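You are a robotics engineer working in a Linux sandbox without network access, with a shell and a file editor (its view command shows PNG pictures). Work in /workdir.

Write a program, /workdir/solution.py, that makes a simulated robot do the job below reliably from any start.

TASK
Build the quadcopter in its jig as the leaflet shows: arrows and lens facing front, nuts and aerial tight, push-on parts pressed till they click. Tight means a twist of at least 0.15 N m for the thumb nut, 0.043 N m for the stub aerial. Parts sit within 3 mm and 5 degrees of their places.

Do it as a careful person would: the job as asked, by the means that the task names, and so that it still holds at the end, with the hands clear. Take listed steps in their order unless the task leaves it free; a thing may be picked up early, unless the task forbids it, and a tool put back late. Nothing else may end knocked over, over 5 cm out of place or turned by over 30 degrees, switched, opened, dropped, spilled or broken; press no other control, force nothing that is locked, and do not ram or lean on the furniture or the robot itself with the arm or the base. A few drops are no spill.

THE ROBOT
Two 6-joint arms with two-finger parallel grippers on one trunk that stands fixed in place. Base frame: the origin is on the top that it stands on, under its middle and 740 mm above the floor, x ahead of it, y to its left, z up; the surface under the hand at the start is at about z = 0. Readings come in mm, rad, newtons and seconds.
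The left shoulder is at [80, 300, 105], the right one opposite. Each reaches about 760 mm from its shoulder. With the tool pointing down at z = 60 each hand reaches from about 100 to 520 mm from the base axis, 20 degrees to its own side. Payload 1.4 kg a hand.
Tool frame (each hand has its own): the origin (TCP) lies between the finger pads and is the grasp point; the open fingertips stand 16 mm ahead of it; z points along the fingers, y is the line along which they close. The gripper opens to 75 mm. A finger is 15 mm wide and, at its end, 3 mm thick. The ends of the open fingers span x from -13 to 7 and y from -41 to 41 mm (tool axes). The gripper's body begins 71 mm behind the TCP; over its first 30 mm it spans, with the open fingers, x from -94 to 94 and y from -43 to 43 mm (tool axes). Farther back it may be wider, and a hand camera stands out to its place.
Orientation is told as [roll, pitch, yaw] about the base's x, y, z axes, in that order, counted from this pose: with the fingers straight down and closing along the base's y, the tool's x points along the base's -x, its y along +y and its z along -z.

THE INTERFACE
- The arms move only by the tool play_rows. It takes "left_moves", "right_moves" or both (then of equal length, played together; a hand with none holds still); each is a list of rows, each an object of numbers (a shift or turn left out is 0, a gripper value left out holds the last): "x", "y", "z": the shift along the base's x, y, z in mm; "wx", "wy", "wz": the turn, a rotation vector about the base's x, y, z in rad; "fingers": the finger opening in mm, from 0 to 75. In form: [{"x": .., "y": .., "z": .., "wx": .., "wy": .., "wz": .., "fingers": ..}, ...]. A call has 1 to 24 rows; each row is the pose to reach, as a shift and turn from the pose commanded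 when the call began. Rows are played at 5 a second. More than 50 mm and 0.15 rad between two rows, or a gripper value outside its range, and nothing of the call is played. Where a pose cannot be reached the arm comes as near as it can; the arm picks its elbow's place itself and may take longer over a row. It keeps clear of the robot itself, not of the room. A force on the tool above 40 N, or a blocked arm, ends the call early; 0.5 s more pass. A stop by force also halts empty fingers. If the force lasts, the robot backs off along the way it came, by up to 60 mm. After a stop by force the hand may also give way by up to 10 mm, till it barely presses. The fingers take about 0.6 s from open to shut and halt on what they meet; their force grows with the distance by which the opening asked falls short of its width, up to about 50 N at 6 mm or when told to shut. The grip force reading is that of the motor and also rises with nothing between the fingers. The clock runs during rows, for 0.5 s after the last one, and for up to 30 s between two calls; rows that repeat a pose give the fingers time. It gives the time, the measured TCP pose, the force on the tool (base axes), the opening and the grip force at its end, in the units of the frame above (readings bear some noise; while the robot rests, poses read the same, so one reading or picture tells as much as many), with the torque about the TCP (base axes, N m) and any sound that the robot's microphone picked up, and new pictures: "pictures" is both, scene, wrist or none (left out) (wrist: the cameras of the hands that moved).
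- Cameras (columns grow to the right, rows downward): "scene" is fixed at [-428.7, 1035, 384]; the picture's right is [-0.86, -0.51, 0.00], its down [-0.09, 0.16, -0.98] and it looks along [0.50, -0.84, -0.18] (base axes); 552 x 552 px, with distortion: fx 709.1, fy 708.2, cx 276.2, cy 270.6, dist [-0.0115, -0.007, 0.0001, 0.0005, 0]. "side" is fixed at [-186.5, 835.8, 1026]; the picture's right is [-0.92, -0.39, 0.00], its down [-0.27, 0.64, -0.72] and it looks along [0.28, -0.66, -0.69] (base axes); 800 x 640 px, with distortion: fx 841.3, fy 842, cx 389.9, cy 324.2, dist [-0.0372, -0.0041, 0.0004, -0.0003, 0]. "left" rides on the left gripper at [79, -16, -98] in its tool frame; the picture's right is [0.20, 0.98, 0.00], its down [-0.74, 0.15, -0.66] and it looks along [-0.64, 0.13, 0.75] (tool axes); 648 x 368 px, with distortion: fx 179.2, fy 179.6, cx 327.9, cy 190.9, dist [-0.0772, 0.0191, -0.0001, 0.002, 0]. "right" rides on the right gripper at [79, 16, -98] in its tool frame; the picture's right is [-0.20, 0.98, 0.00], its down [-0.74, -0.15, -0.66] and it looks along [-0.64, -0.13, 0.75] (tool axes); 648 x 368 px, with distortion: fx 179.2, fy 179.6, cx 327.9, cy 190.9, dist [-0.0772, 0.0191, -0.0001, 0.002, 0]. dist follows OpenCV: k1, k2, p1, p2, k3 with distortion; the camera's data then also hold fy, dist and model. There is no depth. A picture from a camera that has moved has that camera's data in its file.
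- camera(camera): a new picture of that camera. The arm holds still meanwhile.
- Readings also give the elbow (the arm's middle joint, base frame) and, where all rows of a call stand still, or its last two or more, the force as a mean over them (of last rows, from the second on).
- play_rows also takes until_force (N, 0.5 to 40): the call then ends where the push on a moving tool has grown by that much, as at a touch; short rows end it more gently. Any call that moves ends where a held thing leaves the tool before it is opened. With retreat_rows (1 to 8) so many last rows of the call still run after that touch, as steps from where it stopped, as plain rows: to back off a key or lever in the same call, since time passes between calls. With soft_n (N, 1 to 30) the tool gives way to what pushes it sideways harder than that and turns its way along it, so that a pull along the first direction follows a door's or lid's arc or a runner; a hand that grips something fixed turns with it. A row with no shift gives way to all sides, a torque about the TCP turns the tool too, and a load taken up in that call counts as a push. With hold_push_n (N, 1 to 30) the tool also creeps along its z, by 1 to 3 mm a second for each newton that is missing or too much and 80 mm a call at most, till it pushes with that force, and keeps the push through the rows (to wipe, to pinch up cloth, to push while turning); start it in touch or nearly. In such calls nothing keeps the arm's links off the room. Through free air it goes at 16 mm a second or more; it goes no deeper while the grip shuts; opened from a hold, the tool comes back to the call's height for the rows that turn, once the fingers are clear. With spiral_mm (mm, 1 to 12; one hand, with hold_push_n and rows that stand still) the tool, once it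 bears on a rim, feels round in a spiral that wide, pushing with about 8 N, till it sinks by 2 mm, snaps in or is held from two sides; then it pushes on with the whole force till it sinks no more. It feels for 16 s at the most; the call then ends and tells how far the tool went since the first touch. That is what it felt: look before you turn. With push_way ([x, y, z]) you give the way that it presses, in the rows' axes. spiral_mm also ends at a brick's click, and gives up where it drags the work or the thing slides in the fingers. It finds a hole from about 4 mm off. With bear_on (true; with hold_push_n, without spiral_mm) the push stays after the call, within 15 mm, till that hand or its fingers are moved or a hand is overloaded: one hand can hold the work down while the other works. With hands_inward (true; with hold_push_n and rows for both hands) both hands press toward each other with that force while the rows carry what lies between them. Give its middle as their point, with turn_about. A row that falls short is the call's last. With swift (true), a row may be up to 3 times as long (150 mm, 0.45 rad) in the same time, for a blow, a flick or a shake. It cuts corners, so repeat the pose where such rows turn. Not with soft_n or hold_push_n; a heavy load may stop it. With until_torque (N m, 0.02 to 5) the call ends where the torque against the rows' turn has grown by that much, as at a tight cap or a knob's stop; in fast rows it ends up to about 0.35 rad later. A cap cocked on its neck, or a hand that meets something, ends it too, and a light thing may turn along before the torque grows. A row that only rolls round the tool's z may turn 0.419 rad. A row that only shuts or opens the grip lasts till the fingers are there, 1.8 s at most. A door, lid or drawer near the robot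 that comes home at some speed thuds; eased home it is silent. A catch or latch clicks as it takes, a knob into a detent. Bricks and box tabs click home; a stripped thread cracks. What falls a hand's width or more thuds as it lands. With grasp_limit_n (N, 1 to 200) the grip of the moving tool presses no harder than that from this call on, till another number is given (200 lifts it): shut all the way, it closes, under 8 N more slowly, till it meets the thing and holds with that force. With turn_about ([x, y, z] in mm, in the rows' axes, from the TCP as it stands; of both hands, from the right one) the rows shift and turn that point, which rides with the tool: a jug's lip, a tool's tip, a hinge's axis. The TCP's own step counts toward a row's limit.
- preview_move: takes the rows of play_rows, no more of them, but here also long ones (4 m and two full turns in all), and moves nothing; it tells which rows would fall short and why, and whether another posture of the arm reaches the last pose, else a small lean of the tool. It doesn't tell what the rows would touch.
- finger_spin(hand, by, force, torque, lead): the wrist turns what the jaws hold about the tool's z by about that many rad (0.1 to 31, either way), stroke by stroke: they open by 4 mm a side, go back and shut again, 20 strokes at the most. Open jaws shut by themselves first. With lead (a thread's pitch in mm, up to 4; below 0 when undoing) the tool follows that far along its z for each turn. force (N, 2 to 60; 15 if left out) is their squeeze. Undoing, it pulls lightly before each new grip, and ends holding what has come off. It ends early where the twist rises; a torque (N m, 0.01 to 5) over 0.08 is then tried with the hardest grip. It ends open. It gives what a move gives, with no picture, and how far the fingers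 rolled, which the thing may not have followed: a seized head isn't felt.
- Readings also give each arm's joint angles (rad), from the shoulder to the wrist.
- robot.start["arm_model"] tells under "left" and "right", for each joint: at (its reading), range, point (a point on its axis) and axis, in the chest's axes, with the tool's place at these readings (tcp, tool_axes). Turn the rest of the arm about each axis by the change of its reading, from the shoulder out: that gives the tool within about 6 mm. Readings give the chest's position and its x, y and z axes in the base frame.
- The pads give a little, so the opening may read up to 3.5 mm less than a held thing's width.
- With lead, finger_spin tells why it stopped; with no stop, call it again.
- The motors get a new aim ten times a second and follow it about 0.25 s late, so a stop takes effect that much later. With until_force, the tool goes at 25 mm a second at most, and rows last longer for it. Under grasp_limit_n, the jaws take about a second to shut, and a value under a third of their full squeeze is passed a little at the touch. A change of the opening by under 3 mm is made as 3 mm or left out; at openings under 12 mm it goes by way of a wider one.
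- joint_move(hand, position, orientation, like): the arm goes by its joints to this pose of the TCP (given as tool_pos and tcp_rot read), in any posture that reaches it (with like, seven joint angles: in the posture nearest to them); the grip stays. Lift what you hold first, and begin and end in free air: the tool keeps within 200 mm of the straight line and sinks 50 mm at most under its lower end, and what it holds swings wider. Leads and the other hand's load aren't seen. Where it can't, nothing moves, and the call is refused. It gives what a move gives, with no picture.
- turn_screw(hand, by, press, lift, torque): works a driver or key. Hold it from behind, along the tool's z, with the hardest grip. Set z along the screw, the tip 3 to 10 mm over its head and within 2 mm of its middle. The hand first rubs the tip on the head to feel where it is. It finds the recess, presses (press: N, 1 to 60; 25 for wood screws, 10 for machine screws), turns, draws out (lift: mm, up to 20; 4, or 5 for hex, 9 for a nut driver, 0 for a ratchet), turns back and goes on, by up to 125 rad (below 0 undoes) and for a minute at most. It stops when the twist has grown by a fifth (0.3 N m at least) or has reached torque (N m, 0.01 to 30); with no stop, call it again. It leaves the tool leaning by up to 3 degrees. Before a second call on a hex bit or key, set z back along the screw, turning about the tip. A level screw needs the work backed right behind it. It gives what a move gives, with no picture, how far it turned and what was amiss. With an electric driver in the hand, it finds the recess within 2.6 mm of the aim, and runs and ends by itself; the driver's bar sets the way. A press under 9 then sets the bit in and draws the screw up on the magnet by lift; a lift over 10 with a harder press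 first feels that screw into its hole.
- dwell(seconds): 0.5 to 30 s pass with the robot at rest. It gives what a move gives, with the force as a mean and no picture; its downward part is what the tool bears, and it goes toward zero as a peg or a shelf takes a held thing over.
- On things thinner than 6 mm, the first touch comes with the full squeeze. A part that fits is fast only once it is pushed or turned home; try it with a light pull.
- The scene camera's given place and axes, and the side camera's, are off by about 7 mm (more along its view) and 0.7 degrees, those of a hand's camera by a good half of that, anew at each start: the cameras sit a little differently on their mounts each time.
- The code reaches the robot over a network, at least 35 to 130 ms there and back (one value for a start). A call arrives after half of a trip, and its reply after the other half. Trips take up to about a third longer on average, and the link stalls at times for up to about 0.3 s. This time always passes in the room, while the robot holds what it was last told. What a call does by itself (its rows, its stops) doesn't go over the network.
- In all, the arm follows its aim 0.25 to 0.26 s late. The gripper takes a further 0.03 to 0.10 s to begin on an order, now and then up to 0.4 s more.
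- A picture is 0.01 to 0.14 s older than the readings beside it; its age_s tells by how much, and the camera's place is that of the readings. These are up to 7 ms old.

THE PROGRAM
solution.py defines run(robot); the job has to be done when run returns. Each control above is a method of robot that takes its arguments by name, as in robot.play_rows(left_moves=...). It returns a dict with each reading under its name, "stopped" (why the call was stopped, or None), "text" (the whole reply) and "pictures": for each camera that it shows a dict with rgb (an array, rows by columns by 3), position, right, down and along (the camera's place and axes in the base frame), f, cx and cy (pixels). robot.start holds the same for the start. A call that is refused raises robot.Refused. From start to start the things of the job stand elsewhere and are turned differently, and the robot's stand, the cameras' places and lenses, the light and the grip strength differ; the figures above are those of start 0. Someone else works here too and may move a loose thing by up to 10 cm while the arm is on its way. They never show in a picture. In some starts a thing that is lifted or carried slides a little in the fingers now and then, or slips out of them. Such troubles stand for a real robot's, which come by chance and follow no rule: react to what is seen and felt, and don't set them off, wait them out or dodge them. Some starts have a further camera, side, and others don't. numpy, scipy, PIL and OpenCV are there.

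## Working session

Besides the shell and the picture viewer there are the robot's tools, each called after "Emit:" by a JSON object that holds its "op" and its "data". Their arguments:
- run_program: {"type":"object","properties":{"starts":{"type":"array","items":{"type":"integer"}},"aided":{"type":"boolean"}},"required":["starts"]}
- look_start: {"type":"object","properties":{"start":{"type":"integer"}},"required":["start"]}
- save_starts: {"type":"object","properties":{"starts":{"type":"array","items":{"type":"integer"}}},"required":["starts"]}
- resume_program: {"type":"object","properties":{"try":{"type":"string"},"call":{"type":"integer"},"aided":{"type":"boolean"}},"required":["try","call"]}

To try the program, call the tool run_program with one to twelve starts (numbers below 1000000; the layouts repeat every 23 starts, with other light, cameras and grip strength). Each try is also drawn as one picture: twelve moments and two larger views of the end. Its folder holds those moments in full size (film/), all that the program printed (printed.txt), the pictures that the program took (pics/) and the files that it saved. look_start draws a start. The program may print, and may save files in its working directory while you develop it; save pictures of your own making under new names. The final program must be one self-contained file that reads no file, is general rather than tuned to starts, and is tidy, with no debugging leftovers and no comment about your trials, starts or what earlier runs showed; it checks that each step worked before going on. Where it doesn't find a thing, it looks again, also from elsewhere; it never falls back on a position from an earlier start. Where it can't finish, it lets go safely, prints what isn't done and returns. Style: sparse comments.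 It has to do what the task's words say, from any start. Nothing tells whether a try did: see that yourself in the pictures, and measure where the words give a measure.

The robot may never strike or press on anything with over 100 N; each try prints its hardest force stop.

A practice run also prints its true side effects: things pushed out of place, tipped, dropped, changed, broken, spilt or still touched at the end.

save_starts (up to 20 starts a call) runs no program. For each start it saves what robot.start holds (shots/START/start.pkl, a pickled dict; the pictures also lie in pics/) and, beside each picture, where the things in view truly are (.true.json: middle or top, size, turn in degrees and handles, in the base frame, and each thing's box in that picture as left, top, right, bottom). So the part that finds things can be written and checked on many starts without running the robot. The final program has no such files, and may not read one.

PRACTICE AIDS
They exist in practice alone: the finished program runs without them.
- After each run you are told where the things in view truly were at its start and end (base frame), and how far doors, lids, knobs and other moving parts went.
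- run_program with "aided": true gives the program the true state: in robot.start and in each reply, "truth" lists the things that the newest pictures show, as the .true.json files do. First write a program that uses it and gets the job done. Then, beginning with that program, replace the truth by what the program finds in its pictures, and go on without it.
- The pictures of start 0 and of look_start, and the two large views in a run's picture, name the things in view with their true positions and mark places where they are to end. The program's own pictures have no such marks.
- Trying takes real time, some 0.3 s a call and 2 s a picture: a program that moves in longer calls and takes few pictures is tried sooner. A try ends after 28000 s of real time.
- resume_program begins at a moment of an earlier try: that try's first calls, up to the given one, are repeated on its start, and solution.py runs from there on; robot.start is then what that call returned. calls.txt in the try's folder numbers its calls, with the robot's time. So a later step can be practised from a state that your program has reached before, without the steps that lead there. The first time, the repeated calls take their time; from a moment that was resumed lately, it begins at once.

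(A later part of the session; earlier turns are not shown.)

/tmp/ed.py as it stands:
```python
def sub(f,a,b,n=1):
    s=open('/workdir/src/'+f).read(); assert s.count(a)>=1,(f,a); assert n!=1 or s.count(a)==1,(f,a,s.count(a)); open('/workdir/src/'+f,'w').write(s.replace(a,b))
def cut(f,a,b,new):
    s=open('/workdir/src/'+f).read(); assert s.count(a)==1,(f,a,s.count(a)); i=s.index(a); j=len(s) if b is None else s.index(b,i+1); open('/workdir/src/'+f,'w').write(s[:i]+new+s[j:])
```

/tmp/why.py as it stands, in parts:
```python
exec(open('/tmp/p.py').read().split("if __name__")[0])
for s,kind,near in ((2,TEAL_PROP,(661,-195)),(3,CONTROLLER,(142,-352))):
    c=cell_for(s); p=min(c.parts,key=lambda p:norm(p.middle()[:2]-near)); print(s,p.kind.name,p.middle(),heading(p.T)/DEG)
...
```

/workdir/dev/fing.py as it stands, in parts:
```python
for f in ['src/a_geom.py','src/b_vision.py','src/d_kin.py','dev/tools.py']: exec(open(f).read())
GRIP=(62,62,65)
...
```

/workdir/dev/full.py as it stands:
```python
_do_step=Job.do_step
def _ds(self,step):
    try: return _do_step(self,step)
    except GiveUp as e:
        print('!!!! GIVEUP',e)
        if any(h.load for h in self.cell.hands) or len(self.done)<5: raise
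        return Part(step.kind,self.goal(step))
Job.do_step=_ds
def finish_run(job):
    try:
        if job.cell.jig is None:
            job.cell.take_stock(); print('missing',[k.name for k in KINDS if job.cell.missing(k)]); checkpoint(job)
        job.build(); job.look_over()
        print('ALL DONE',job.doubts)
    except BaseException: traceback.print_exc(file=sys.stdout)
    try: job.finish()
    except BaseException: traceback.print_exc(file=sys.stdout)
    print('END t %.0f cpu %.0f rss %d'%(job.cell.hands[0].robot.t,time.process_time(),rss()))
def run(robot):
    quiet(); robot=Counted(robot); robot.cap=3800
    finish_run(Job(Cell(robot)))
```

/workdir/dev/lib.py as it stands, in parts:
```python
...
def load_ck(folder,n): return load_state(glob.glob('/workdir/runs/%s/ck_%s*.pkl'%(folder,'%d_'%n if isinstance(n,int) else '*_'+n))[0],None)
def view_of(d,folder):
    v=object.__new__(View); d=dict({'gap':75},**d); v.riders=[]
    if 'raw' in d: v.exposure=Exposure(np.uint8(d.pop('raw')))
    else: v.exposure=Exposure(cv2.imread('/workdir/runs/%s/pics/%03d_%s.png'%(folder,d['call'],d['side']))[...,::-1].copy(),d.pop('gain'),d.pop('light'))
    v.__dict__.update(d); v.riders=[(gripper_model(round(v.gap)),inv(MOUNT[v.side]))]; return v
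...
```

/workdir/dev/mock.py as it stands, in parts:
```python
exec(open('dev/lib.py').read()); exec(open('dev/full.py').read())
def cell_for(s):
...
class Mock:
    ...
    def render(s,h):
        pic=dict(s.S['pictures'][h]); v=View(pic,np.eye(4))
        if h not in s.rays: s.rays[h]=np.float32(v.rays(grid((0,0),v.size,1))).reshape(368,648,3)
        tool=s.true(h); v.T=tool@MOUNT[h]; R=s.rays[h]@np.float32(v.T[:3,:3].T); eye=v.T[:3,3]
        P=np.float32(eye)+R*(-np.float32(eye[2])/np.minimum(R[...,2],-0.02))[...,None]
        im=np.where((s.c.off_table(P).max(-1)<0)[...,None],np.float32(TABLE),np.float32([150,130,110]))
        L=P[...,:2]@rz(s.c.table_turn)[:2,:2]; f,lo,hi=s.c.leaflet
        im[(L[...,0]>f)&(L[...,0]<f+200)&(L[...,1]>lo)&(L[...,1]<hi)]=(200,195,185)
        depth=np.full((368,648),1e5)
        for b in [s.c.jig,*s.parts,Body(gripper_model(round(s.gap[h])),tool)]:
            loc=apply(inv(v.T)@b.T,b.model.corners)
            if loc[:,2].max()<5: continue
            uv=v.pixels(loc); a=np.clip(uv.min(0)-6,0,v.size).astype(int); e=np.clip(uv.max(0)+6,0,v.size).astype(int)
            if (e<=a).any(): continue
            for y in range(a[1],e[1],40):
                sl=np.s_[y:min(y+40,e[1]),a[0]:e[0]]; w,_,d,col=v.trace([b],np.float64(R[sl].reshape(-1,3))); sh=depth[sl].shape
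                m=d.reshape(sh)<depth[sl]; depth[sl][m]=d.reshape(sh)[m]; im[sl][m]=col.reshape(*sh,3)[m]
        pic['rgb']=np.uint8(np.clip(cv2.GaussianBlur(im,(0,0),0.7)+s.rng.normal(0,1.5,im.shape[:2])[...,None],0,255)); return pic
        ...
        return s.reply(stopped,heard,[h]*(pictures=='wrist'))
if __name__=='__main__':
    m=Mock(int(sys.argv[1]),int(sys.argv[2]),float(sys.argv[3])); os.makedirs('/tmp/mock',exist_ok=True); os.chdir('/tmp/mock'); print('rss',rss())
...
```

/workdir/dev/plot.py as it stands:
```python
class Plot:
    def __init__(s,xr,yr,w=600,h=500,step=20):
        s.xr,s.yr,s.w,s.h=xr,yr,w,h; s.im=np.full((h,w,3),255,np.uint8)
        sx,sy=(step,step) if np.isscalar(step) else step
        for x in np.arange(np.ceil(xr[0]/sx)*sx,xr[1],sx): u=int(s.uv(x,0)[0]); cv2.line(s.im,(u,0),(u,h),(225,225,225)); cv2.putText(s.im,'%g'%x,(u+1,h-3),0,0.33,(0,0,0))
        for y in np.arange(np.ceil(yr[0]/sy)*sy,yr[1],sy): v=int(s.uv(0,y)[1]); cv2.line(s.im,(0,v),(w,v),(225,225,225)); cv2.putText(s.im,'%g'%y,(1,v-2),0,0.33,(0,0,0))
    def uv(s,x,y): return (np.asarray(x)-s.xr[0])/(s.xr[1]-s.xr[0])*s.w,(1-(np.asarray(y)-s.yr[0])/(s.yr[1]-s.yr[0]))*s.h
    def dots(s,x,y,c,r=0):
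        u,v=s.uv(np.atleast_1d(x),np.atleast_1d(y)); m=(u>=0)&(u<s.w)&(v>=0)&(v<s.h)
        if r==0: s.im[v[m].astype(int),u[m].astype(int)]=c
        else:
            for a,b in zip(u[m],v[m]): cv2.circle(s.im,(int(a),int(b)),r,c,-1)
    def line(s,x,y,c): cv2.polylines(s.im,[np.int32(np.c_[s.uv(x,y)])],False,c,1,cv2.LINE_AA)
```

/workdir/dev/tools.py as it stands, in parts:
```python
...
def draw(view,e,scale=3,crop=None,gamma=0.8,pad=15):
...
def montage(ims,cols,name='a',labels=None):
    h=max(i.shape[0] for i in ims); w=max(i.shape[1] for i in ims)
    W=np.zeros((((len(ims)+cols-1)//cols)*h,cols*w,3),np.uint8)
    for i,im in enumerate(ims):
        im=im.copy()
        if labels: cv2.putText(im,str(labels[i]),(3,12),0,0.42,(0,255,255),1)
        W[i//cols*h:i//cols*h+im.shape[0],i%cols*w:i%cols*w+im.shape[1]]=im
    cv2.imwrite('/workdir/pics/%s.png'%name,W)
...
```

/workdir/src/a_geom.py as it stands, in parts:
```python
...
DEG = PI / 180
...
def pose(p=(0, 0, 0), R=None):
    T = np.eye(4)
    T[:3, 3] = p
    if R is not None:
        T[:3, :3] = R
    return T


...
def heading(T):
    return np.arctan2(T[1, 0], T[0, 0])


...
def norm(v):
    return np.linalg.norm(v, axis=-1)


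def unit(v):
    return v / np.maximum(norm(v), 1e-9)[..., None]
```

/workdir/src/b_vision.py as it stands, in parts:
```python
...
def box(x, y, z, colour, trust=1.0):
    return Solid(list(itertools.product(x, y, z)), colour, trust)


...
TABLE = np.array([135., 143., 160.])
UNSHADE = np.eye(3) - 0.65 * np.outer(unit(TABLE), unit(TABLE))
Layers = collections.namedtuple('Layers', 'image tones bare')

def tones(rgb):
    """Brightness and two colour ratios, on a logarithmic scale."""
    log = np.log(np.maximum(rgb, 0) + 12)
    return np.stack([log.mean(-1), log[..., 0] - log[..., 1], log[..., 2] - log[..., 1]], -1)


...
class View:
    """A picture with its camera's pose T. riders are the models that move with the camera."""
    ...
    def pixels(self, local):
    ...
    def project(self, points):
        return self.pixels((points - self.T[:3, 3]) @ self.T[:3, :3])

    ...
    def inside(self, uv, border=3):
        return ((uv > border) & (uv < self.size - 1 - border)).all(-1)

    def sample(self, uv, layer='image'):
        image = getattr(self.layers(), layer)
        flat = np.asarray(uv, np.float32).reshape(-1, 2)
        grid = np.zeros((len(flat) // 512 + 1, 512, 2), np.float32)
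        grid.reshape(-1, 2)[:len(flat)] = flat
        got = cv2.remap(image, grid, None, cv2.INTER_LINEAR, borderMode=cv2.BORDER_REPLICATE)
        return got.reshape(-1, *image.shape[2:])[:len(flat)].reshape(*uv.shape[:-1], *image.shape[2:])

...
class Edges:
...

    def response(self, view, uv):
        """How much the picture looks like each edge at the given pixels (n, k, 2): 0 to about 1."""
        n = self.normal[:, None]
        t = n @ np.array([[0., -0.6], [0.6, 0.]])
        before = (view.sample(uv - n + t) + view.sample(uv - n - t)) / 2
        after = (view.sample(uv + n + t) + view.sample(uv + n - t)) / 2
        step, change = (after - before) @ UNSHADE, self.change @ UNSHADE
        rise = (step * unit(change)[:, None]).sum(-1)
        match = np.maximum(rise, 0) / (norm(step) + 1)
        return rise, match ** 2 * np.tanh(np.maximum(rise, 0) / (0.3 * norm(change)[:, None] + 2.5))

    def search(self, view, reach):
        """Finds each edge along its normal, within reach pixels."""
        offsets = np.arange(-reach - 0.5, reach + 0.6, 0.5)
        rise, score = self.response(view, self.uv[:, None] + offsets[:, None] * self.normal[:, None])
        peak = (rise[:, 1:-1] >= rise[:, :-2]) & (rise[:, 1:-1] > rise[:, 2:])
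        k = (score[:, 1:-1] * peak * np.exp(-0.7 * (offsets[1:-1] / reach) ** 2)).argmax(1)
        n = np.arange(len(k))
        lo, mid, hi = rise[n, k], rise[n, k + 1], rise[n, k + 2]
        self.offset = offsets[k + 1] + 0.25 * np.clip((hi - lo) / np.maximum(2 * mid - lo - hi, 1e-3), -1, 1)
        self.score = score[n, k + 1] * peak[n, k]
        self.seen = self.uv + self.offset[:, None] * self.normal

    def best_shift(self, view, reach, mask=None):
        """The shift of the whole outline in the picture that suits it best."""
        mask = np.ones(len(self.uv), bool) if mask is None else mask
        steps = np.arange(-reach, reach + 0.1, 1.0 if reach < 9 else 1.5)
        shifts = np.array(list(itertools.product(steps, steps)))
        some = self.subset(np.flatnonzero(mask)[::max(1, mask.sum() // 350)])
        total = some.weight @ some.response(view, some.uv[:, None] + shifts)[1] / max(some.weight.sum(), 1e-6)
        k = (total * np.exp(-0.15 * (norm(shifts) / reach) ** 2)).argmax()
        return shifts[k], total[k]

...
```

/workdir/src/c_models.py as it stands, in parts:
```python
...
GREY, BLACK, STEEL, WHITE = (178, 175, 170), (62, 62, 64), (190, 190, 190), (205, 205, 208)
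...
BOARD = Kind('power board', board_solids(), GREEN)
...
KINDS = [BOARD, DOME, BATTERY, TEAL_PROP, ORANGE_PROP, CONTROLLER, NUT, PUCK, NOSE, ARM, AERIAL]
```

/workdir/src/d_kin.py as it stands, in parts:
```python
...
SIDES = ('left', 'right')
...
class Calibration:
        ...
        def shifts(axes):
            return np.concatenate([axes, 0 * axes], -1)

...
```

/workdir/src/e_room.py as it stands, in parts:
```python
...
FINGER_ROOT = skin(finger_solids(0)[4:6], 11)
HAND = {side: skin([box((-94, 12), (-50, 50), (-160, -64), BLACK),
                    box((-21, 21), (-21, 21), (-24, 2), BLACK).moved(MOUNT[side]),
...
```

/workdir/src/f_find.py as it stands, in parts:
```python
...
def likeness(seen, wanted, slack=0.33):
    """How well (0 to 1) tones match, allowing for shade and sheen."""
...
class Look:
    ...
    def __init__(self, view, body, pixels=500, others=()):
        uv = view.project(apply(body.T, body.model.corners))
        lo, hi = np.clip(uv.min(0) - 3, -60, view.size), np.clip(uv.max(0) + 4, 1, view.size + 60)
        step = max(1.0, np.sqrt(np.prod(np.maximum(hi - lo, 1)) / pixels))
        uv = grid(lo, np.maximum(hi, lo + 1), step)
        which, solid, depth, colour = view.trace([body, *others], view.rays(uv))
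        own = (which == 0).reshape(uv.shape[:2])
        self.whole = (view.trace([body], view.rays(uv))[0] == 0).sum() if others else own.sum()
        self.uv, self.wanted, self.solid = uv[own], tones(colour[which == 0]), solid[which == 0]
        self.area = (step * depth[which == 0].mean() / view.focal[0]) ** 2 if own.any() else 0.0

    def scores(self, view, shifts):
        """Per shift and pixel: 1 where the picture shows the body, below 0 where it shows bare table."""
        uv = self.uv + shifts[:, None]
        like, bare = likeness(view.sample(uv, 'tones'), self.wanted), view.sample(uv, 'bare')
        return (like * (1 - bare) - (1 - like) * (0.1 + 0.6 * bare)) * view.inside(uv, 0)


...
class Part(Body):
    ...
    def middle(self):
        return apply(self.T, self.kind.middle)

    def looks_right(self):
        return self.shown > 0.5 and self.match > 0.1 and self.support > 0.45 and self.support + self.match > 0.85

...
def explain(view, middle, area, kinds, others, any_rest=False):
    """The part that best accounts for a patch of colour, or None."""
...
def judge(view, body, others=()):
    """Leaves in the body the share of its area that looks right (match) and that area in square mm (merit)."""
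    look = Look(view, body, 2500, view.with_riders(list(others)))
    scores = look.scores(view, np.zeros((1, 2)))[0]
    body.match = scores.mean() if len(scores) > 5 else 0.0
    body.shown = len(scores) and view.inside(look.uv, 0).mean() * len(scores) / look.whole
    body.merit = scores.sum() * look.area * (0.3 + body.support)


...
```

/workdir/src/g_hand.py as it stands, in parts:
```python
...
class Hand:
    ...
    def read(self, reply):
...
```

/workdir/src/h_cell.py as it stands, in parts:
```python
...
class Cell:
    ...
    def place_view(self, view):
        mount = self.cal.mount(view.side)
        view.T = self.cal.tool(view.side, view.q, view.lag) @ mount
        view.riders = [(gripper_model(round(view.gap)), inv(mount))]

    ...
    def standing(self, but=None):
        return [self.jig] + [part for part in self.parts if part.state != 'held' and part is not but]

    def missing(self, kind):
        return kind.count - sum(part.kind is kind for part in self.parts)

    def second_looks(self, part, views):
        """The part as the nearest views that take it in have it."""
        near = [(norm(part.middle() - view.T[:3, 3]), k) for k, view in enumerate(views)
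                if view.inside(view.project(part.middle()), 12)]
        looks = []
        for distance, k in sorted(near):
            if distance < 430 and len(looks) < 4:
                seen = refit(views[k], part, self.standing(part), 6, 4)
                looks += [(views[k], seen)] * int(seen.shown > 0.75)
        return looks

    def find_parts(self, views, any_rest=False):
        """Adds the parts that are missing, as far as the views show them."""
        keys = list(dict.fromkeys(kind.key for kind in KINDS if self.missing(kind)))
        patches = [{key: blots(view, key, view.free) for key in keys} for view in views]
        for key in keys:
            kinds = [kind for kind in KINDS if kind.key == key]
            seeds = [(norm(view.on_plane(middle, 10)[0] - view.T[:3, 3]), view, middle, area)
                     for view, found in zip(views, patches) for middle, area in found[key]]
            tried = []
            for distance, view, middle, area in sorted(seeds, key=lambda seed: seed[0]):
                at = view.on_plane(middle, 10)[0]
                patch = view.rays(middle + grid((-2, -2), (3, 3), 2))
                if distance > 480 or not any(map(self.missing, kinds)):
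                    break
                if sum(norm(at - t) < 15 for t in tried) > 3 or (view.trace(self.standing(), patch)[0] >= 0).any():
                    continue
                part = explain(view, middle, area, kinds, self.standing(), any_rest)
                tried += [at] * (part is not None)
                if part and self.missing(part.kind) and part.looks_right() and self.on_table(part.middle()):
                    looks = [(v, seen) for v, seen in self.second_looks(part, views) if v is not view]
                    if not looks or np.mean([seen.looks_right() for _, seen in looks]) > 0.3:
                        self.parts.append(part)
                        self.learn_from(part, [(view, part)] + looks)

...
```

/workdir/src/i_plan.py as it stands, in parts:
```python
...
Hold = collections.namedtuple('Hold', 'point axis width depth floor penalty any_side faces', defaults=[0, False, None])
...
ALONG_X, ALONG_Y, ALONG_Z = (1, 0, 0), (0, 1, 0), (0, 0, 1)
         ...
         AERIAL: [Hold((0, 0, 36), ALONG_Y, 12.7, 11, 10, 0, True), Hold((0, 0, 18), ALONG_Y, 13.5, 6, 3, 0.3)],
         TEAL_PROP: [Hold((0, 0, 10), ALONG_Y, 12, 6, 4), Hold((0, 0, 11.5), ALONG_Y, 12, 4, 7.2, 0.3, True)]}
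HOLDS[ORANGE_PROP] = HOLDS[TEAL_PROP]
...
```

View /workdir/pics/a.png

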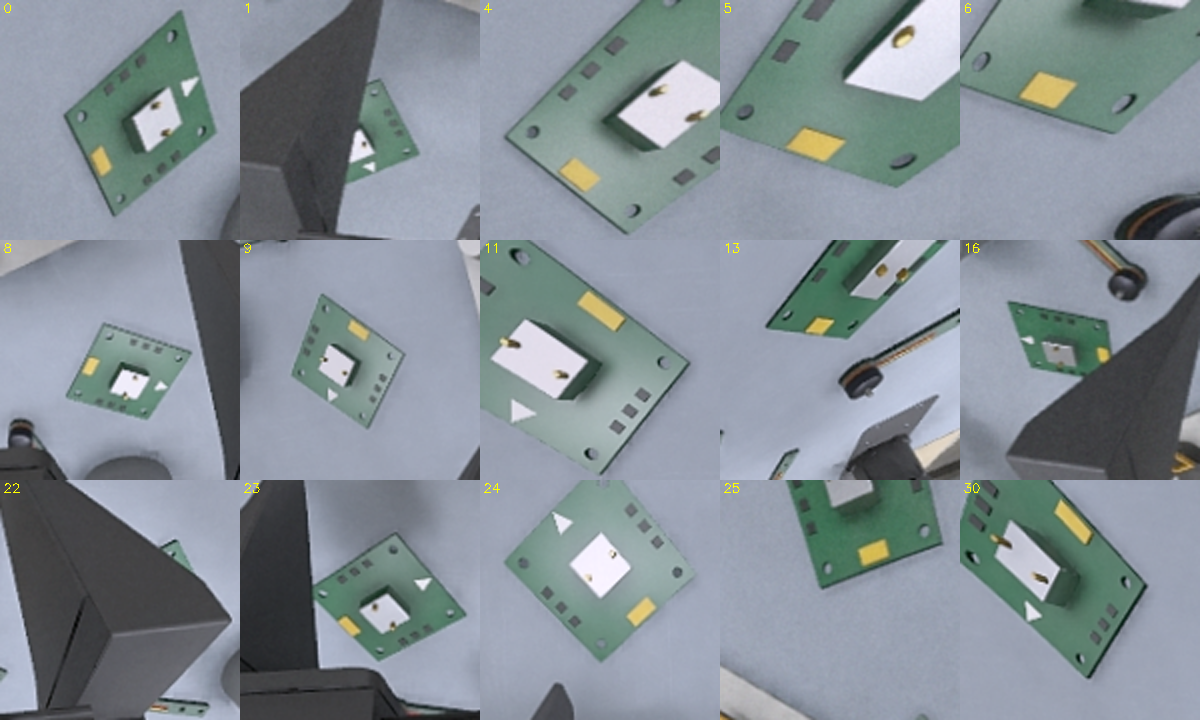

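```bash
cd /workdir && rm -rf /tmp/src_prev && cp -r src /tmp/src_prev && cat > /tmp/e.py <<'EOF'
exec(open('/tmp/ed.py').read())
sub('b_vision.py',"""UNSHADE = np.eye(3) - 0.65 * np.outer(unit(TABLE), unit(TABLE))
""","""# Edges are sought twice: with shade played down, and by hue alone, which glare does not change.
FILTERS = np.float32([np.eye(3) - 0.65 * np.outer(unit(TABLE), unit(TABLE)), np.eye(3) - 1 / 3])
""")
cut('b_vision.py',"    def response(self","    def best_shift",'''    def response(self, view, uv):
        """By filter: how much the picture looks like each edge at the given pixels (n, k, 2), from 0 to about 1."""
        n = self.normal[:, None]
        t = n @ np.array([[0., -0.6], [0.6, 0.]])
        step = (view.sample(uv + n + t) + view.sample(uv + n - t) - view.sample(uv - n + t) - view.sample(uv - n - t)) / 2
        step, change = step @ FILTERS[:, None], np.float32(self.change) @ FILTERS
        rise, size = (step @ unit(change)[..., None])[..., 0], norm(change)[..., None]
        score = (np.maximum(rise, 0) / (norm(step) + 1)) ** 2 * np.tanh(np.maximum(rise, 0) / (0.3 * size + 2.5))
        score[1] *= 0.6 * (size[1] > 18)
        return rise, score

    def search(self, view, reach):
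        """Finds each edge along its normal, within reach pixels."""
        offsets = np.arange(-reach - 0.5, reach + 0.6, 0.5)
        rise, score = self.response(view, self.uv[:, None] + offsets[:, None] * self.normal[:, None])
        score = score[..., 1:-1] * (rise[..., 1:-1] >= rise[..., :-2]) * (rise[..., 1:-1] > rise[..., 2:])
        n, k = np.arange(len(self.uv)), (score.max(0) * np.exp(-0.7 * (offsets[1:-1] / reach) ** 2)).argmax(1)
        f = score[:, n, k].argmax(0)
        lo, mid, hi = rise[f, n, k], rise[f, n, k + 1], rise[f, n, k + 2]
        self.offset = offsets[k + 1] + 0.25 * np.clip((hi - lo) / np.maximum(2 * mid - lo - hi, 1e-3), -1, 1)
        self.score = score[f, n, k]
        self.seen = self.uv + self.offset[:, None] * self.normal

''')
sub('b_vision.py',"some.uv[:, None] + shifts)[1] / max","some.uv[:, None] + shifts)[1].max(0) / max")
sub('f_find.py',"""        self.uv, self.wanted, self.solid = uv[own], tones(colour[which == 0]), solid[which == 0]
""","""        self.uv, self.colour = uv[own], colour[which == 0]
""")
sub('f_find.py',"""    def scores(self, view, shifts):
        \"\"\"Per shift and pixel: 1 where the picture shows the body, below 0 where it shows bare table.\"\"\"
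        uv = self.uv + shifts[:, None]
        like, bare = likeness(view.sample(uv, 'tones'), self.wanted), view.sample(uv, 'bare')
""","""    def scores(self, view, shifts, glares=()):
        \"\"\"Per shift and pixel: 1 where the picture shows the body, below 0 where it shows bare table.\"\"\"
        uv, wanted = self.uv + shifts[:, None], tones(self.colour)
        tone, bare, vivid = view.sample(uv, 'tones'), view.sample(uv, 'bare'), norm(wanted[:, 1:]) > 0.3
        like = np.max([likeness(tone, wanted)] + [0.8 * vivid * likeness(tone, tones(np.minimum(self.colour + glare, 255)), 0.2)
                                                  for glare in glares], 0)
""")
sub('f_find.py',"look.scores(view, np.zeros((1, 2)))[0]","look.scores(view, np.zeros((1, 2)), (50, 100))[0]")
sub('h_cell.py',"""            if distance < 430 and len(looks) < 4:""","""            if distance < 430 and (len(looks) < 4 or sum(seen.looks_right() for _, seen in looks) < 3):""")
sub('h_cell.py',"""                    if not looks or np.mean([seen.looks_right() for _, seen in looks]) > 0.3:""","""                    if sum(seen.looks_right() for _, seen in looks) >= min(0.3 * len(looks), 2):""")
EOF
python /tmp/e.py; grep -n "\.wanted\|\.solid\b\|UNSHADE" src/*.py dev/tools.py; cat > /tmp/v22b.py <<'EOF'
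exec(open('dev/lib.py').read())
c=load_ck('022_start22','stock'); D=pickle.load(open('runs/022_start22/views.pkl','rb'))
V=[view_of(d,'') for d in (D['views'] if isinstance(D,dict) else D)]
for v in V: c.place_view(v); c.tone(c.hands[SIDES.index(v.side)],v)
p=explain(V[0],np.array([482.,58]),2945,[BOARD],c.standing())
print([(V.index(v),round(s.support,2),round(float(s.match),2),s.middle()[:2].round(1).tolist(),round(heading(s.T)/DEG,1)) for v in V for vv,s in c.second_looks(p,[v])])
c.parts=[]; t=time.time(); c.find_parts(V[:24]); print('t',time.time()-t,[k.name for k in KINDS if c.missing(k)])
EOF
(SRC=/tmp/src_prev python /tmp/v22b.py > /tmp/o1.txt 2>&1 & python /tmp/v22b.py > /tmp/o2.txt 2>&1; wait); cat /tmp/o1.txt /tmp/o2.txt | sed 's/np.float64//g'
```

```text
[(0, (0.66), 0.38, [128.9, -59.5], (41.9)), (4, (0.56), 0.11, [128.8, -59.2], (42.1)), (8, (0.59), 0.08, [128.8, -58.5], (42.6)), (9, (0.58), 0.07, [128.1, -58.6], (41.9)), (11, (0.59), 0.07, [128.8, -59.2], (41.7)), (16, (0.6), 0.52, [127.3, -59.2], (41.8)), (23, (0.58), 0.28, [130.2, -58.6], (41.8)), (24, (0.61), 0.01, [127.0, -59.7], (41.6)), (30, (0.68), 0.42, [127.3, -57.9], (42.0)), (31, (0.58), 0.06, [126.1, -58.8], (41.8)), (32, (0.65), 0.59, [127.9, -59.4], (41.8)), (40, (0.65), 0.15, [126.8, -59.7], (41.8))]
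t 26.760209560394287 ['power board']
[(0, (0.69), 0.4, [128.9, -59.5], (42.0)), (4, (0.57), 0.28, [128.8, -59.2], (42.1)), (8, (0.6), 0.27, [128.9, -58.5], (42.5)), (9, (0.59), 0.21, [128.1, -58.6], (41.8)), (11, (0.61), 0.22, [128.8, -59.2], (41.7)), (16, (0.62), 0.53, [127.3, -59.2], (41.8)), (23, (0.6), 0.33, [130.2, -58.6], (41.7)), (24, (0.63), 0.21, [127.0, -59.6], (41.6)), (30, (0.71), 0.42, [127.3, -57.9], (42.0)), (31, (0.61), 0.18, [126.1, -58.8], (41.8)), (32, (0.69), 0.6, [127.9, -59.3], (41.8)), (40, (0.67), 0.29, [126.8, -59.7], (41.8))]
t 20.434778690338135 []
```

```bash
cd /workdir && cp /tmp/src_prev/b_vision.py src/b_vision.py && sed -i 's/,(3,CONTROLLER,(142,-352)))/,)/' /tmp/why.py && python /tmp/why.py; cat > /tmp/v2.py <<'EOF'
exec(open('dev/lib.py').read())
import json
ims=[];lab=[]
for f in sorted(glob.glob('runs/017_start2/pics/*_right.json'))+sorted(glob.glob('runs/011_start2/pics/*_right.json')):
    d=json.load(open(f)); d['rgb']=cv2.imread(f[:-4]+'png')[...,::-1]
    T=pose(d['position'],np.c_[d['right'],d['down'],d['along']]); v=View(d,T); P=np.array([661,-195,5.]); uv=v.project(P); dist=norm(P-T[:3,3])
    if v.inside(uv,20) and dist<400: m=np.clip(uv,100,v.size-100).astype(int); ims.append(draw(v,None,2,(m[0]-100,m[1]-100,m[0]+100,m[1]+100))); lab.append('%s %d'%(f[-14:-11],dist))
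montage(ims[:6],3,labels=lab)
EOF
python /tmp/v2.py
```

```text
2 teal propeller [ 660.51 -195.37    6.89] 158.02825610518641
left 0
right 24
[[   2.05    0.38    4.     19.13  -99.54  108.54  100.49  416.42   48.      0.17    0.83    1.27    0.24    1.62    0.11]
 [   2.05    0.38    4.     19.13  -99.54  108.54  100.49  416.42   48.      0.17    0.83    1.27    0.24    1.62    0.11]
 [   1.08    0.34    4.   -109.12 -113.24  109.22    4.75  400.88   48.      0.22    0.86    1.21    0.31    1.83    0.31]
 [   1.08    0.34    4.   -109.12 -113.24  109.22    4.75  400.88   48.      0.22    0.86    1.21    0.31    1.83    0.31]
 [   3.03    0.37    4.   -120.33   -0.41  108.76  100.54  426.8    48.      0.12    0.84    1.25    0.26    1.4    -0.09]
 [   3.03    0.37    4.   -120.33   -0.41  108.76  100.54  426.8    48.      0.12    0.84    1.25    0.26    1.4    -0.09]
 [   2.05    0.26    4.     21.15 -121.85  119.63  110.7   413.21   42.      0.17    0.92    1.05    0.48    1.61    0.11]
 [   2.05    0.26    4.     21.15 -121.85  119.63  110.7   413.21   42.      0.17    0.92    1.05    0.48    1.61    0.11]]
```

View /workdir/pics/a.png

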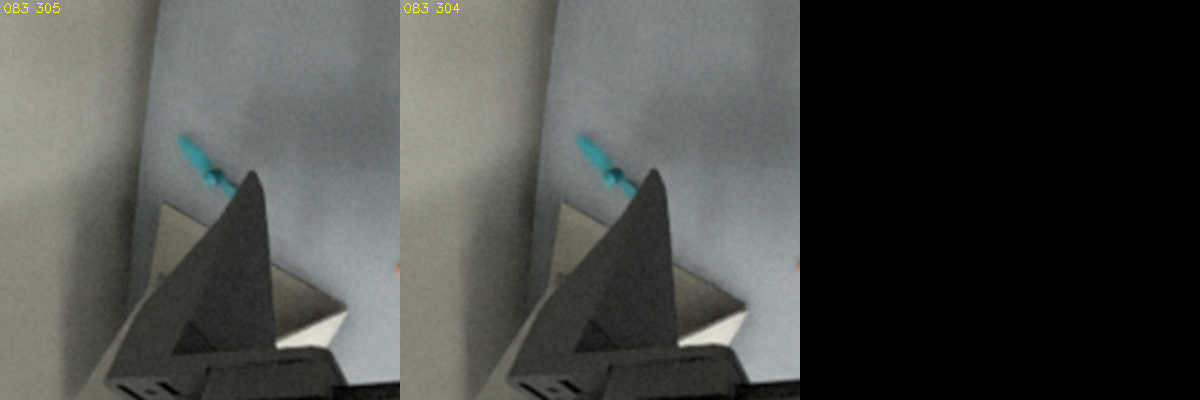

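```bash
cd /workdir && cat > /tmp/e.py <<'EOF'
exec(open('/tmp/ed.py').read())
sub('e_room.py',"box((-94, 12), (-50, 50), (-160, -64), BLACK)","box((-94, 12), (-45, 45), (-160, -64), BLACK)")
sub('i_plan.py',"""TEAL_PROP: [Hold((0, 0, 10), ALONG_Y, 12, 6, 4), Hold((0, 0, 11.5), ALONG_Y, 12, 4, 7.2, 0.3, True)]}""",
"""TEAL_PROP: [Hold((0, 0, 10), ALONG_Y, 12, 6, 4), Hold((0, 0, 10), ALONG_Y, 12, 6, 1, 0.2),
                     Hold((0, 0, 11.5), ALONG_Y, 12, 4, 7.2, 0.3, True)]}""")
EOF
python /tmp/e.py; python /tmp/why.py & python /tmp/p.py 2; wait
```

```text
2 teal propeller [ 660.51 -195.37    6.89] 158.02825610518641
left 0
right 78
[[  2.05   0.26   4.    21.15  13.6  119.63 110.7  413.21  42.     0.17   0.92   1.05   0.48   1.61   0.11]
 [  2.05   0.26   4.    21.15  13.6  119.63 110.7  413.21  42.     0.17   0.92   1.05   0.48   1.61   0.11]
 [  2.25   0.25   1.39  18.54  10.99 116.98 108.09 412.73  42.     0.17   0.93   1.03   0.49   1.61   0.11]
 [  2.25   0.25   1.39  18.54  10.99 116.98 108.09 412.73  42.     0.17   0.93   1.03   0.49   1.61   0.11]
 [  3.28   0.18   0.43  17.56   8.5  124.21 114.41 421.98  38.29   0.13   0.98   0.91   0.63   1.53   0.42]
 [  3.28   0.18   0.43  17.56   8.5  124.21 114.41 421.98  38.29   0.13   0.98   0.91   0.63   1.53   0.42]
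 [  4.25   0.28   0.45  15.83  14.06 115.69 106.73 431.    43.87   0.1    0.91   1.09   0.44   1.38   0.22]
 [  4.25   0.11   0.43  17.56  27.5  125.21 115.34 429.53  38.29   0.09   1.04   0.79   0.71   1.36   0.2 ]]
2 18s l0/0 l9/9 l0/0 l0/0 l0/0 l0/0 l9/9 l0/0 l0/0 l0/0 r18/18 l9/9 l0/0>l9/9 r0/0>l42/38>l0/0 l9/9 r0/0>l0/0 l18/18 r0/0 r~4.3~38/38>l0/0
```

```bash
cd /workdir && cat >> dev/mock.py <<'EOF'
EOF
sed -i "s|^if __name__=='__main__':|_init=Exception.__init__\ndef _fi(self,*a): _init(self,*a); print('   FAULT',a,' < '.join('%s:%d'%(f.name,f.lineno) for f in traceback.extract_stack()[-2:-7:-1]))\nFault.__init__=_fi\nif __name__=='__main__':|" dev/mock.py
(timeout 570 python -u dev/mock.py 2 0 0 > /tmp/m1.txt 2>&1 & timeout 570 python -u dev/mock.py 12 1 0.12 > /tmp/m2.txt 2>&1; wait); F='^\(jig\|held\|hover\|closed\|lined\|lowered\| stroke\|goal\|fitted\|down\|left\|measured\| push\|##\)'; grep -v "$F" /tmp/m1.txt | cut -c1-170 | tail -22;  grep -v "$F" /tmp/m2.txt | cut -c1-170 | tail -n +8
```

```text
   FAULT ('the positioning puck is not where it was',) take:54 < do_step:49 < _ds:3 < build:92 < finish_run:13
Trying again: the positioning puck is not where it was.
== positioning puck [ 351. -111.] right via cost 12.9 pen 0.0 tilt 14/14 t 1118.4000000000913
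blocked [-0.2 -0.2 27.2 -0.1  0.1 -0. ] gap 39.8 F [ 0.   0.  18.7] 
   FAULT ('the right hand has met something',) descend:29 < take:56 < do_step:49 < _ds:3 < build:92
Trying again: the right hand has met something.
== positioning puck [ 351. -111.] right via cost 14.0 pen 0.0 tilt 14/14 t 1139.200000000093
== positioning puck [ 218. -181.] left via cost 8.3 pen 0.0 tilt 40/40 t 1168.0000000000946
== positioning puck [158.  60.] left last cost 0.3 pen 0.0 tilt 0/0 t 1208.000000000098
== stub aerial [432. 464.] left last cost 3.2 pen 0.0 tilt 9/9 t 1242.8000000000993
== orange propeller [ 293. -259.] right via cost 4.9 pen 0.0 tilt 0/0 t 1340.4000000001122
== orange propeller [170.  -1.] left last cost 0.6 pen 0.0 tilt 0/0 t 1375.0000000001144
== teal propeller [212. 108.] left last cost 2.6 pen 0.0 tilt 18/18 t 1414.200000000117
== orange propeller [ 461. -221.] right last cost 0.7 pen 0.0 tilt 0/0 t 1452.600000000119
== teal propeller [ 651. -194.] right via cost 11.6 pen 3.3 tilt 33/33 t 1494.200000000122
   FAULT ('the right arm has no free way',) travel:119 < take:48 < do_step:49 < _ds:3 < build:92
Trying again: the right arm has no free way.
== teal propeller [ 660. -195.] right via cost 12.6 pen 4.3 tilt 38/38 t 1503.000000000123
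== teal propeller [196.  85.] left last cost 0.3 pen 0.0 tilt 0/0 t 1533.6000000001252
ALL DONE ['a motor arm cannot be seen in its place', 'a dome cover cannot be seen in its place', 'a nose camera cannot be seen in its place']
END t 1594 cpu 278 rss 290
unseated ['battery', 'dome cover', 'nose camera'] unclicked ['nose camera']
== power board [178.  14.] left last cost 0.8 pen 0.0 tilt 9/9 t 334.3999999999949
   FAULT ('the fingers have shut on 36 mm, which is not the power board',) take:59 < do_step:49 < _ds:3 < build:92 < finish_run:13
Trying again: the fingers have shut on 36 mm, which is not the power board.
== power board [178.  14.] left last cost 0.8 pen 0.0 tilt 9/9 t 354.3999999999947
== thumb nut [250. 375.] left last cost 3.0 pen 0.0 tilt 9/9 t 388.99999999999426
== thumb nut [396. 360.] left last cost 5.2 pen 0.0 tilt 9/9 t 535.799999999994
   FAULT ('the left arm has no free way',) travel:119 < screw_again:174 < drive_home:199 < <genexpr>:63 < do_step:63
Trying again: the left arm has no free way.
   FAULT ('the left arm has no free way',) travel:119 < screw_again:174 < drive_home:199 < <genexpr>:63 < do_step:63
Trying again: the left arm has no free way.
== thumb nut [147. 248.] left last cost 4.7 pen 0.0 tilt 9/9 t 907.000000000066
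== thumb nut [332. 455.] left last cost 2.6 pen 0.0 tilt 0/0 t 1058.8000000000932
== flight controller [ 484. -300.] right last cost 0.9 pen 0.0 tilt 9/9 t 1218.4000000001145
== dome cover [ 162. -327.] right via cost 5.3 pen 0.0 tilt 9/9 t 1261.8000000001173
== dome cover [169.  -1.] left last cost 0.8 pen 0.0 tilt 9/9 t 1291.6000000001193
== battery [465. 301.] left last cost 1.3 pen 0.0 tilt 9/9 t 1337.4000000001222
== nose camera [618. 304.] left via cost 9.6 pen 2.4 tilt 30/30 t 1372.0000000001246
== nose camera [169.  -0.] left last cost 0.7 pen 0.0 tilt 9/9 t 1410.8000000001277
== positioning puck [ 287. -182.] right via cost 12.6 pen 0.0 tilt 0/0 t 1448.8000000001296
== positioning puck [194. -61.] left via cost 8.3 pen 0.0 tilt 40/40 t 1481.6000000001313
== positioning puck [194.  84.] left last cost 0.4 pen 0.0 tilt 0/0 t 1521.8000000001348
== stub aerial [470. 458.] left last cost 5.3 pen 0.0 tilt 18/18 t 1578.8000000001373
   FAULT ('the left arm has no free way',) travel:119 < screw_again:174 < drive_home:199 < <genexpr>:63 < do_step:63
Trying again: the left arm has no free way.
   FAULT ('the left arm has no free way',) travel:119 < screw_again:174 < drive_home:199 < <genexpr>:63 < do_step:63
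Trying again: the left arm has no free way.
   FAULT ('the left arm has no free way',) travel:119 < screw_again:174 < drive_home:199 < <genexpr>:63 < do_step:63
Trying again: the left arm has no free way.
== orange propeller [ 419. -231.] right via cost 4.9 pen 0.0 tilt 0/0 t 1767.4000000001645
   FAULT ('the left arm has no free way',) travel:119 < park:112 < look_at:145 < take:43 < do_step:49
Trying again: the left arm has no free way.
== orange propeller [ 419. -231.] right via cost 5.0 pen 0.0 tilt 9/9 t 1767.4000000001645
   FAULT ('the left arm has no free way',) travel:119 < park:112 < look_at:145 < take:43 < do_step:49
Trying again: the left arm has no free way.
== orange propeller [ 419. -231.] right via cost 5.3 pen 0.0 tilt 9/9 t 1767.4000000001645
   FAULT ('the left arm has no free way',) travel:119 < park:112 < look_at:145 < take:43 < do_step:49
Trying again: the left arm has no free way.
== orange propeller [ 419. -231.] right via cost 5.5 pen 0.0 tilt 18/18 t 1767.4000000001645
   FAULT ('the left arm has no free way',) travel:119 < park:112 < look_at:145 < take:43 < do_step:49
Trying again: the left arm has no free way.
== orange propeller [ 419. -231.] right via cost 6.5 pen 0.0 tilt 27/27 t 1767.4000000001645
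   FAULT ('the left arm has no free way',) travel:119 < park:112 < look_at:145 < take:43 < do_step:49
Trying again: the left arm has no free way.
== orange propeller [ 419. -231.] right last cost 7.5 pen 0.0 tilt 36/36 t 1767.4000000001645
   FAULT ('the left arm has no free way',) travel:119 < park:112 < look_at:145 < take:43 < do_step:49
Trying again: the left arm has no free way.
== orange propeller [ 424. -329.] right via cost 4.8 pen 0.0 tilt 0/0 t 1767.4000000001645
   FAULT ('the left arm has no free way',) travel:119 < park:112 < look_at:145 < take:43 < do_step:49
Trying again: the left arm has no free way.
== orange propeller [ 424. -329.] right via cost 4.8 pen 0.0 tilt 0/0 t 1767.4000000001645
   FAULT ('the left arm has no free way',) travel:119 < park:112 < look_at:145 < take:43 < do_step:49
Trying again: the left arm has no free way.
== orange propeller [ 424. -329.] right via cost 5.6 pen 0.0 tilt 18/18 t 1767.4000000001645
   FAULT ('the left arm has no free way',) travel:119 < park:112 < look_at:145 < take:43 < do_step:49
Trying again: the left arm has no free way.
== orange propeller [ 424. -329.] right via cost 5.7 pen 0.0 tilt 18/18 t 1767.4000000001645
   FAULT ('the left arm has no free way',) travel:119 < park:112 < look_at:145 < take:43 < do_step:49
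Trying again: the left arm has no free way.
== orange propeller [ 424. -329.] right via cost 5.7 pen 0.0 tilt 18/18 t 1767.4000000001645
   FAULT ('the left arm has no free way',) travel:119 < park:112 < look_at:145 < take:43 < do_step:49
Trying again: the left arm has no free way.
== orange propeller [ 424. -329.] right via cost 7.1 pen 0.0 tilt 18/18 t 1767.4000000001645
   FAULT ('the left arm has no free way',) travel:119 < park:112 < look_at:145 < take:43 < do_step:49
Trying again: the left arm has no free way.
== orange propeller [ 424. -329.] right last cost 7.6 pen 0.0 tilt 36/36 t 1767.4000000001645
   FAULT ('the left arm has no free way',) travel:119 < park:112 < look_at:145 < take:43 < do_step:49
Trying again: the left arm has no free way.
== orange propeller [ 424. -329.] right last cost 8.2 pen 0.0 tilt 36/36 t 1767.4000000001645
   FAULT ('the left arm has no free way',) travel:119 < park:112 < look_at:145 < take:43 < do_step:49
Trying again: the left arm has no free way.
!!!! GIVEUP the orange propeller could not be fitted
== teal propeller [ 319. -347.] right last cost 0.9 pen 0.0 tilt 0/0 t 1767.4000000001645
   FAULT ('the left arm has no free way',) travel:119 < park:112 < look_at:145 < take:43 < do_step:49
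Trying again: the left arm has no free way.
== teal propeller [ 233. -126.] right last cost 0.9 pen 0.0 tilt 0/0 t 1767.4000000001645
   FAULT ('the left arm has no free way',) travel:119 < park:112 < look_at:145 < take:43 < do_step:49
Trying again: the left arm has no free way.
== teal propeller [ 319. -347.] right last cost 1.0 pen 0.0 tilt 0/0 t 1767.4000000001645
   FAULT ('the left arm has no free way',) travel:119 < park:112 < look_at:145 < take:43 < do_step:49
Trying again: the left arm has no free way.
== teal propeller [ 319. -347.] right last cost 2.4 pen 0.0 tilt 18/18 t 1767.4000000001645
   FAULT ('the left arm has no free way',) travel:119 < park:112 < look_at:145 < take:43 < do_step:49
Trying again: the left arm has no free way.
== teal propeller [ 233. -126.] right last cost 2.5 pen 0.0 tilt 18/18 t 1767.4000000001645
   FAULT ('the left arm has no free way',) travel:119 < park:112 < look_at:145 < take:43 < do_step:49
Trying again: the left arm has no free way.
== teal propeller [ 319. -347.] right last cost 2.5 pen 0.0 tilt 18/18 t 1767.4000000001645
   FAULT ('the left arm has no free way',) travel:119 < park:112 < look_at:145 < take:43 < do_step:49
Trying again: the left arm has no free way.
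== teal propeller [ 319. -347.] right last cost 3.4 pen 0.0 tilt 18/18 t 1767.4000000001645
   FAULT ('the left arm has no free way',) travel:119 < park:112 < look_at:145 < take:43 < do_step:49
Trying again: the left arm has no free way.
== teal propeller [ 233. -126.] left last cost 4.8 pen 0.0 tilt 27/27 t 1767.4000000001645
   FAULT ('the left arm has no free way',) travel:119 < take:48 < do_step:49 < _ds:3 < build:92
Trying again: the left arm has no free way.
== teal propeller [ 233. -126.] left via cost 5.4 pen 0.0 tilt 0/0 t 1770.6000000001645
   FAULT ('the left arm has no free way',) travel:119 < take:48 < do_step:49 < _ds:3 < build:92
Trying again: the left arm has no free way.
== teal propeller [ 233. -126.] left via cost 5.4 pen 0.0 tilt 0/0 t 1773.8000000001646
   FAULT ('the left arm has no free way',) travel:119 < take:48 < do_step:49 < _ds:3 < build:92
Trying again: the left arm has no free way.
== teal propeller [ 233. -126.] left via cost 6.2 pen 0.0 tilt 18/18 t 1777.0000000001646
   FAULT ('the left arm has no free way',) travel:119 < take:48 < do_step:49 < _ds:3 < build:92
Trying again: the left arm has no free way.
== teal propeller [ 233. -126.] left last cost 6.7 pen 0.0 tilt 27/27 t 1780.2000000001647
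   FAULT ('the left arm has no free way',) travel:119 < take:48 < do_step:49 < _ds:3 < build:92
Trying again: the left arm has no free way.
== teal propeller [ 319. -347.] right last cost 6.9 pen 0.0 tilt 0/0 t 1783.4000000001647
   FAULT ('the left arm has no free way',) travel:119 < park:112 < look_at:145 < take:43 < do_step:49
Trying again: the left arm has no free way.
== teal propeller [ 233. -126.] right last cost 6.9 pen 0.0 tilt 0/0 t 1783.4000000001647
   FAULT ('the left arm has no free way',) travel:119 < park:112 < look_at:145 < take:43 < do_step:49
Trying again: the left arm has no free way.
!!!! GIVEUP the teal propeller could not be fitted
== orange propeller [ 424. -329.] right last cost 0.4 pen 0.0 tilt 0/0 t 1783.4000000001647
   FAULT ('the left arm has no free way',) travel:119 < park:112 < look_at:145 < take:43 < do_step:49
Trying again: the left arm has no free way.
== orange propeller [ 424. -329.] right last cost 0.4 pen 0.0 tilt 0/0 t 1783.4000000001647
   FAULT ('the left arm has no free way',) travel:119 < park:112 < look_at:145 < take:43 < do_step:49
Trying again: the left arm has no free way.
== orange propeller [ 419. -231.] right last cost 0.4 pen 0.0 tilt 0/0 t 1783.4000000001647
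   FAULT ('the left arm has no free way',) travel:119 < park:112 < look_at:145 < take:43 < do_step:49
Trying again: the left arm has no free way.
== orange propeller [ 419. -231.] right last cost 0.7 pen 0.0 tilt 9/9 t 1783.4000000001647
   FAULT ('the left arm has no free way',) travel:119 < park:112 < look_at:145 < take:43 < do_step:49
Trying again: the left arm has no free way.
== orange propeller [ 419. -231.] right last cost 1.9 pen 0.0 tilt 9/9 t 1783.4000000001647
   FAULT ('the left arm has no free way',) travel:119 < park:112 < look_at:145 < take:43 < do_step:49
Trying again: the left arm has no free way.
== orange propeller [ 419. -231.] right last cost 2.0 pen 0.0 tilt 18/18 t 1783.4000000001647
   FAULT ('the left arm has no free way',) travel:119 < park:112 < look_at:145 < take:43 < do_step:49
Trying again: the left arm has no free way.
== orange propeller [ 424. -329.] right last cost 2.1 pen 0.0 tilt 18/18 t 1783.4000000001647
   FAULT ('the left arm has no free way',) travel:119 < park:112 < look_at:145 < take:43 < do_step:49
Trying again: the left arm has no free way.
== orange propeller [ 424. -329.] right last cost 2.2 pen 0.0 tilt 18/18 t 1783.4000000001647
   FAULT ('the left arm has no free way',) travel:119 < park:112 < look_at:145 < take:43 < do_step:49
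Trying again: the left arm has no free way.
== orange propeller [ 419. -231.] right last cost 4.3 pen 0.0 tilt 27/27 t 1783.4000000001647
   FAULT ('the left arm has no free way',) travel:119 < park:112 < look_at:145 < take:43 < do_step:49
Trying again: the left arm has no free way.
== orange propeller [ 424. -329.] right via cost 5.4 pen 0.0 tilt 18/18 t 1783.4000000001647
   FAULT ('the left arm has no free way',) travel:119 < park:112 < look_at:145 < take:43 < do_step:49
Trying again: the left arm has no free way.
== orange propeller [ 424. -329.] right last cost 6.4 pen 0.0 tilt 0/0 t 1783.4000000001647
   FAULT ('the left arm has no free way',) travel:119 < park:112 < look_at:145 < take:43 < do_step:49
Trying again: the left arm has no free way.
== orange propeller [ 424. -329.] right last cost 6.4 pen 0.0 tilt 0/0 t 1783.4000000001647
   FAULT ('the left arm has no free way',) travel:119 < park:112 < look_at:145 < take:43 < do_step:49
Trying again: the left arm has no free way.
== orange propeller [ 419. -231.] right last cost 6.4 pen 0.0 tilt 0/0 t 1783.4000000001647
   FAULT ('the left arm has no free way',) travel:119 < park:112 < look_at:145 < take:43 < do_step:49
Trying again: the left arm has no free way.
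== orange propeller [ 419. -231.] right last cost 6.7 pen 0.0 tilt 9/9 t 1783.4000000001647
   FAULT ('the left arm has no free way',) travel:119 < park:112 < look_at:145 < take:43 < do_step:49
Trying again: the left arm has no free way.
!!!! GIVEUP the orange propeller could not be fitted
== teal propeller [ 233. -126.] left last cost 0.5 pen 0.0 tilt 0/0 t 1783.4000000001647
   FAULT ('the left arm has no free way',) travel:119 < take:48 < do_step:49 < _ds:3 < build:92
Trying again: the left arm has no free way.
== teal propeller [ 233. -126.] left last cost 0.5 pen 0.0 tilt 0/0 t 1786.6000000001648
   FAULT ('the left arm has no free way',) travel:119 < take:48 < do_step:49 < _ds:3 < build:92
Trying again: the left arm has no free way.
== teal propeller [ 319. -347.] right last cost 1.0 pen 0.0 tilt 9/9 t 1789.8000000001648
   FAULT ('the left arm has no free way',) travel:119 < park:112 < look_at:145 < take:43 < do_step:49
Trying again: the left arm has no free way.
== teal propeller [ 319. -347.] right last cost 1.1 pen 0.0 tilt 9/9 t 1789.8000000001648
   FAULT ('the left arm has no free way',) travel:119 < park:112 < look_at:145 < take:43 < do_step:49
Trying again: the left arm has no free way.
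== teal propeller [ 233. -126.] right last cost 1.1 pen 0.0 tilt 0/0 t 1789.8000000001648
   FAULT ('the left arm has no free way',) travel:119 < park:112 < look_at:145 < take:43 < do_step:49
Trying again: the left arm has no free way.
== teal propeller [ 233. -126.] right last cost 2.5 pen 0.0 tilt 18/18 t 1789.8000000001648
   FAULT ('the left arm has no free way',) travel:119 < park:112 < look_at:145 < take:43 < do_step:49
Trying again: the left arm has no free way.
== teal propeller [ 319. -347.] right last cost 2.5 pen 0.0 tilt 18/18 t 1789.8000000001648
   FAULT ('the left arm has no free way',) travel:119 < park:112 < look_at:145 < take:43 < do_step:49
Trying again: the left arm has no free way.
== teal propeller [ 319. -347.] right last cost 3.4 pen 0.0 tilt 18/18 t 1789.8000000001648
   FAULT ('the left arm has no free way',) travel:119 < park:112 < look_at:145 < take:43 < do_step:49
Trying again: the left arm has no free way.
== teal propeller [ 233. -126.] left last cost 4.6 pen 0.0 tilt 27/27 t 1789.8000000001648
   FAULT ('the left arm has no free way',) travel:119 < take:48 < do_step:49 < _ds:3 < build:92
Trying again: the left arm has no free way.
== teal propeller [ 233. -126.] left via cost 5.5 pen 0.0 tilt 18/18 t 1793.0000000001648
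   FAULT ('the left arm has no free way',) travel:119 < take:48 < do_step:49 < _ds:3 < build:92
Trying again: the left arm has no free way.
== teal propeller [ 233. -126.] left last cost 6.5 pen 0.0 tilt 0/0 t 1796.200000000165
   FAULT ('the left arm has no free way',) travel:119 < take:48 < do_step:49 < _ds:3 < build:92
Trying again: the left arm has no free way.
== teal propeller [ 233. -126.] left last cost 6.5 pen 0.0 tilt 27/27 t 1799.400000000165
   FAULT ('the left arm has no free way',) travel:119 < take:48 < do_step:49 < _ds:3 < build:92
Trying again: the left arm has no free way.
== teal propeller [ 233. -126.] left last cost 6.5 pen 0.0 tilt 0/0 t 1802.600000000165
   FAULT ('the left arm has no free way',) travel:119 < take:48 < do_step:49 < _ds:3 < build:92
Trying again: the left arm has no free way.
== teal propeller [ 319. -347.] right via cost 6.7 pen 0.0 tilt 27/27 t 1805.800000000165
   FAULT ('the left arm has no free way',) travel:119 < park:112 < look_at:145 < take:43 < do_step:49
Trying again: the left arm has no free way.
!!!! GIVEUP the teal propeller could not be fitted
   FAULT ('the left arm has no free way',) travel:119 < park:112 < look_at:145 < look_over:107 < finish_run:13
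Traceback (most recent call last):
  File "<string>", line 13, in finish_run
  File "/workdir/src/m_job.py", line 107, in look_over
    view = unseen and cell.look_at(hand, cell.jig.T[:3, 3] + DECK * UP, 210, slant)
                      ~~~~~~~~~~~~^^^^^^^^^^^^^^^^^^^^^^^^^^^^^^^^^^^^^^^^^^^^^^^^^
  File "/workdir/src/h_cell.py", line 145, in look_at
    self.park(self.other(hand))
    ~~~~~~~~~^^^^^^^^^^^^^^^^^^
  File "/workdir/src/h_cell.py", line 112, in park
    self.travel(hand, PARKED, False)
    ~~~~~~~~~~~^^^^^^^^^^^^^^^^^^^^^
  File "/workdir/src/h_cell.py", line 119, in travel
    raise Fault(f'the {hand.side} arm has no free way')
sol.Fault: the left arm has no free way
   FAULT ('the left arm has no free way',) travel:119 < park:112 < finish:125 < finish_run:16 < <module>:109
   FAULT ('the left arm has no free way',) travel:119 < park:112 < finish:125 < finish_run:16 < <module>:109
   FAULT ('the left arm has no free way',) travel:119 < park:112 < finish:125 < finish_run:16 < <module>:109
END t 1812 cpu 197 rss 278
unseated ['teal propeller', 'teal propeller', 'orange propeller', 'orange propeller'] unclicked ['teal propeller', 'teal propeller', 'orange propeller', 'orange propeller
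```

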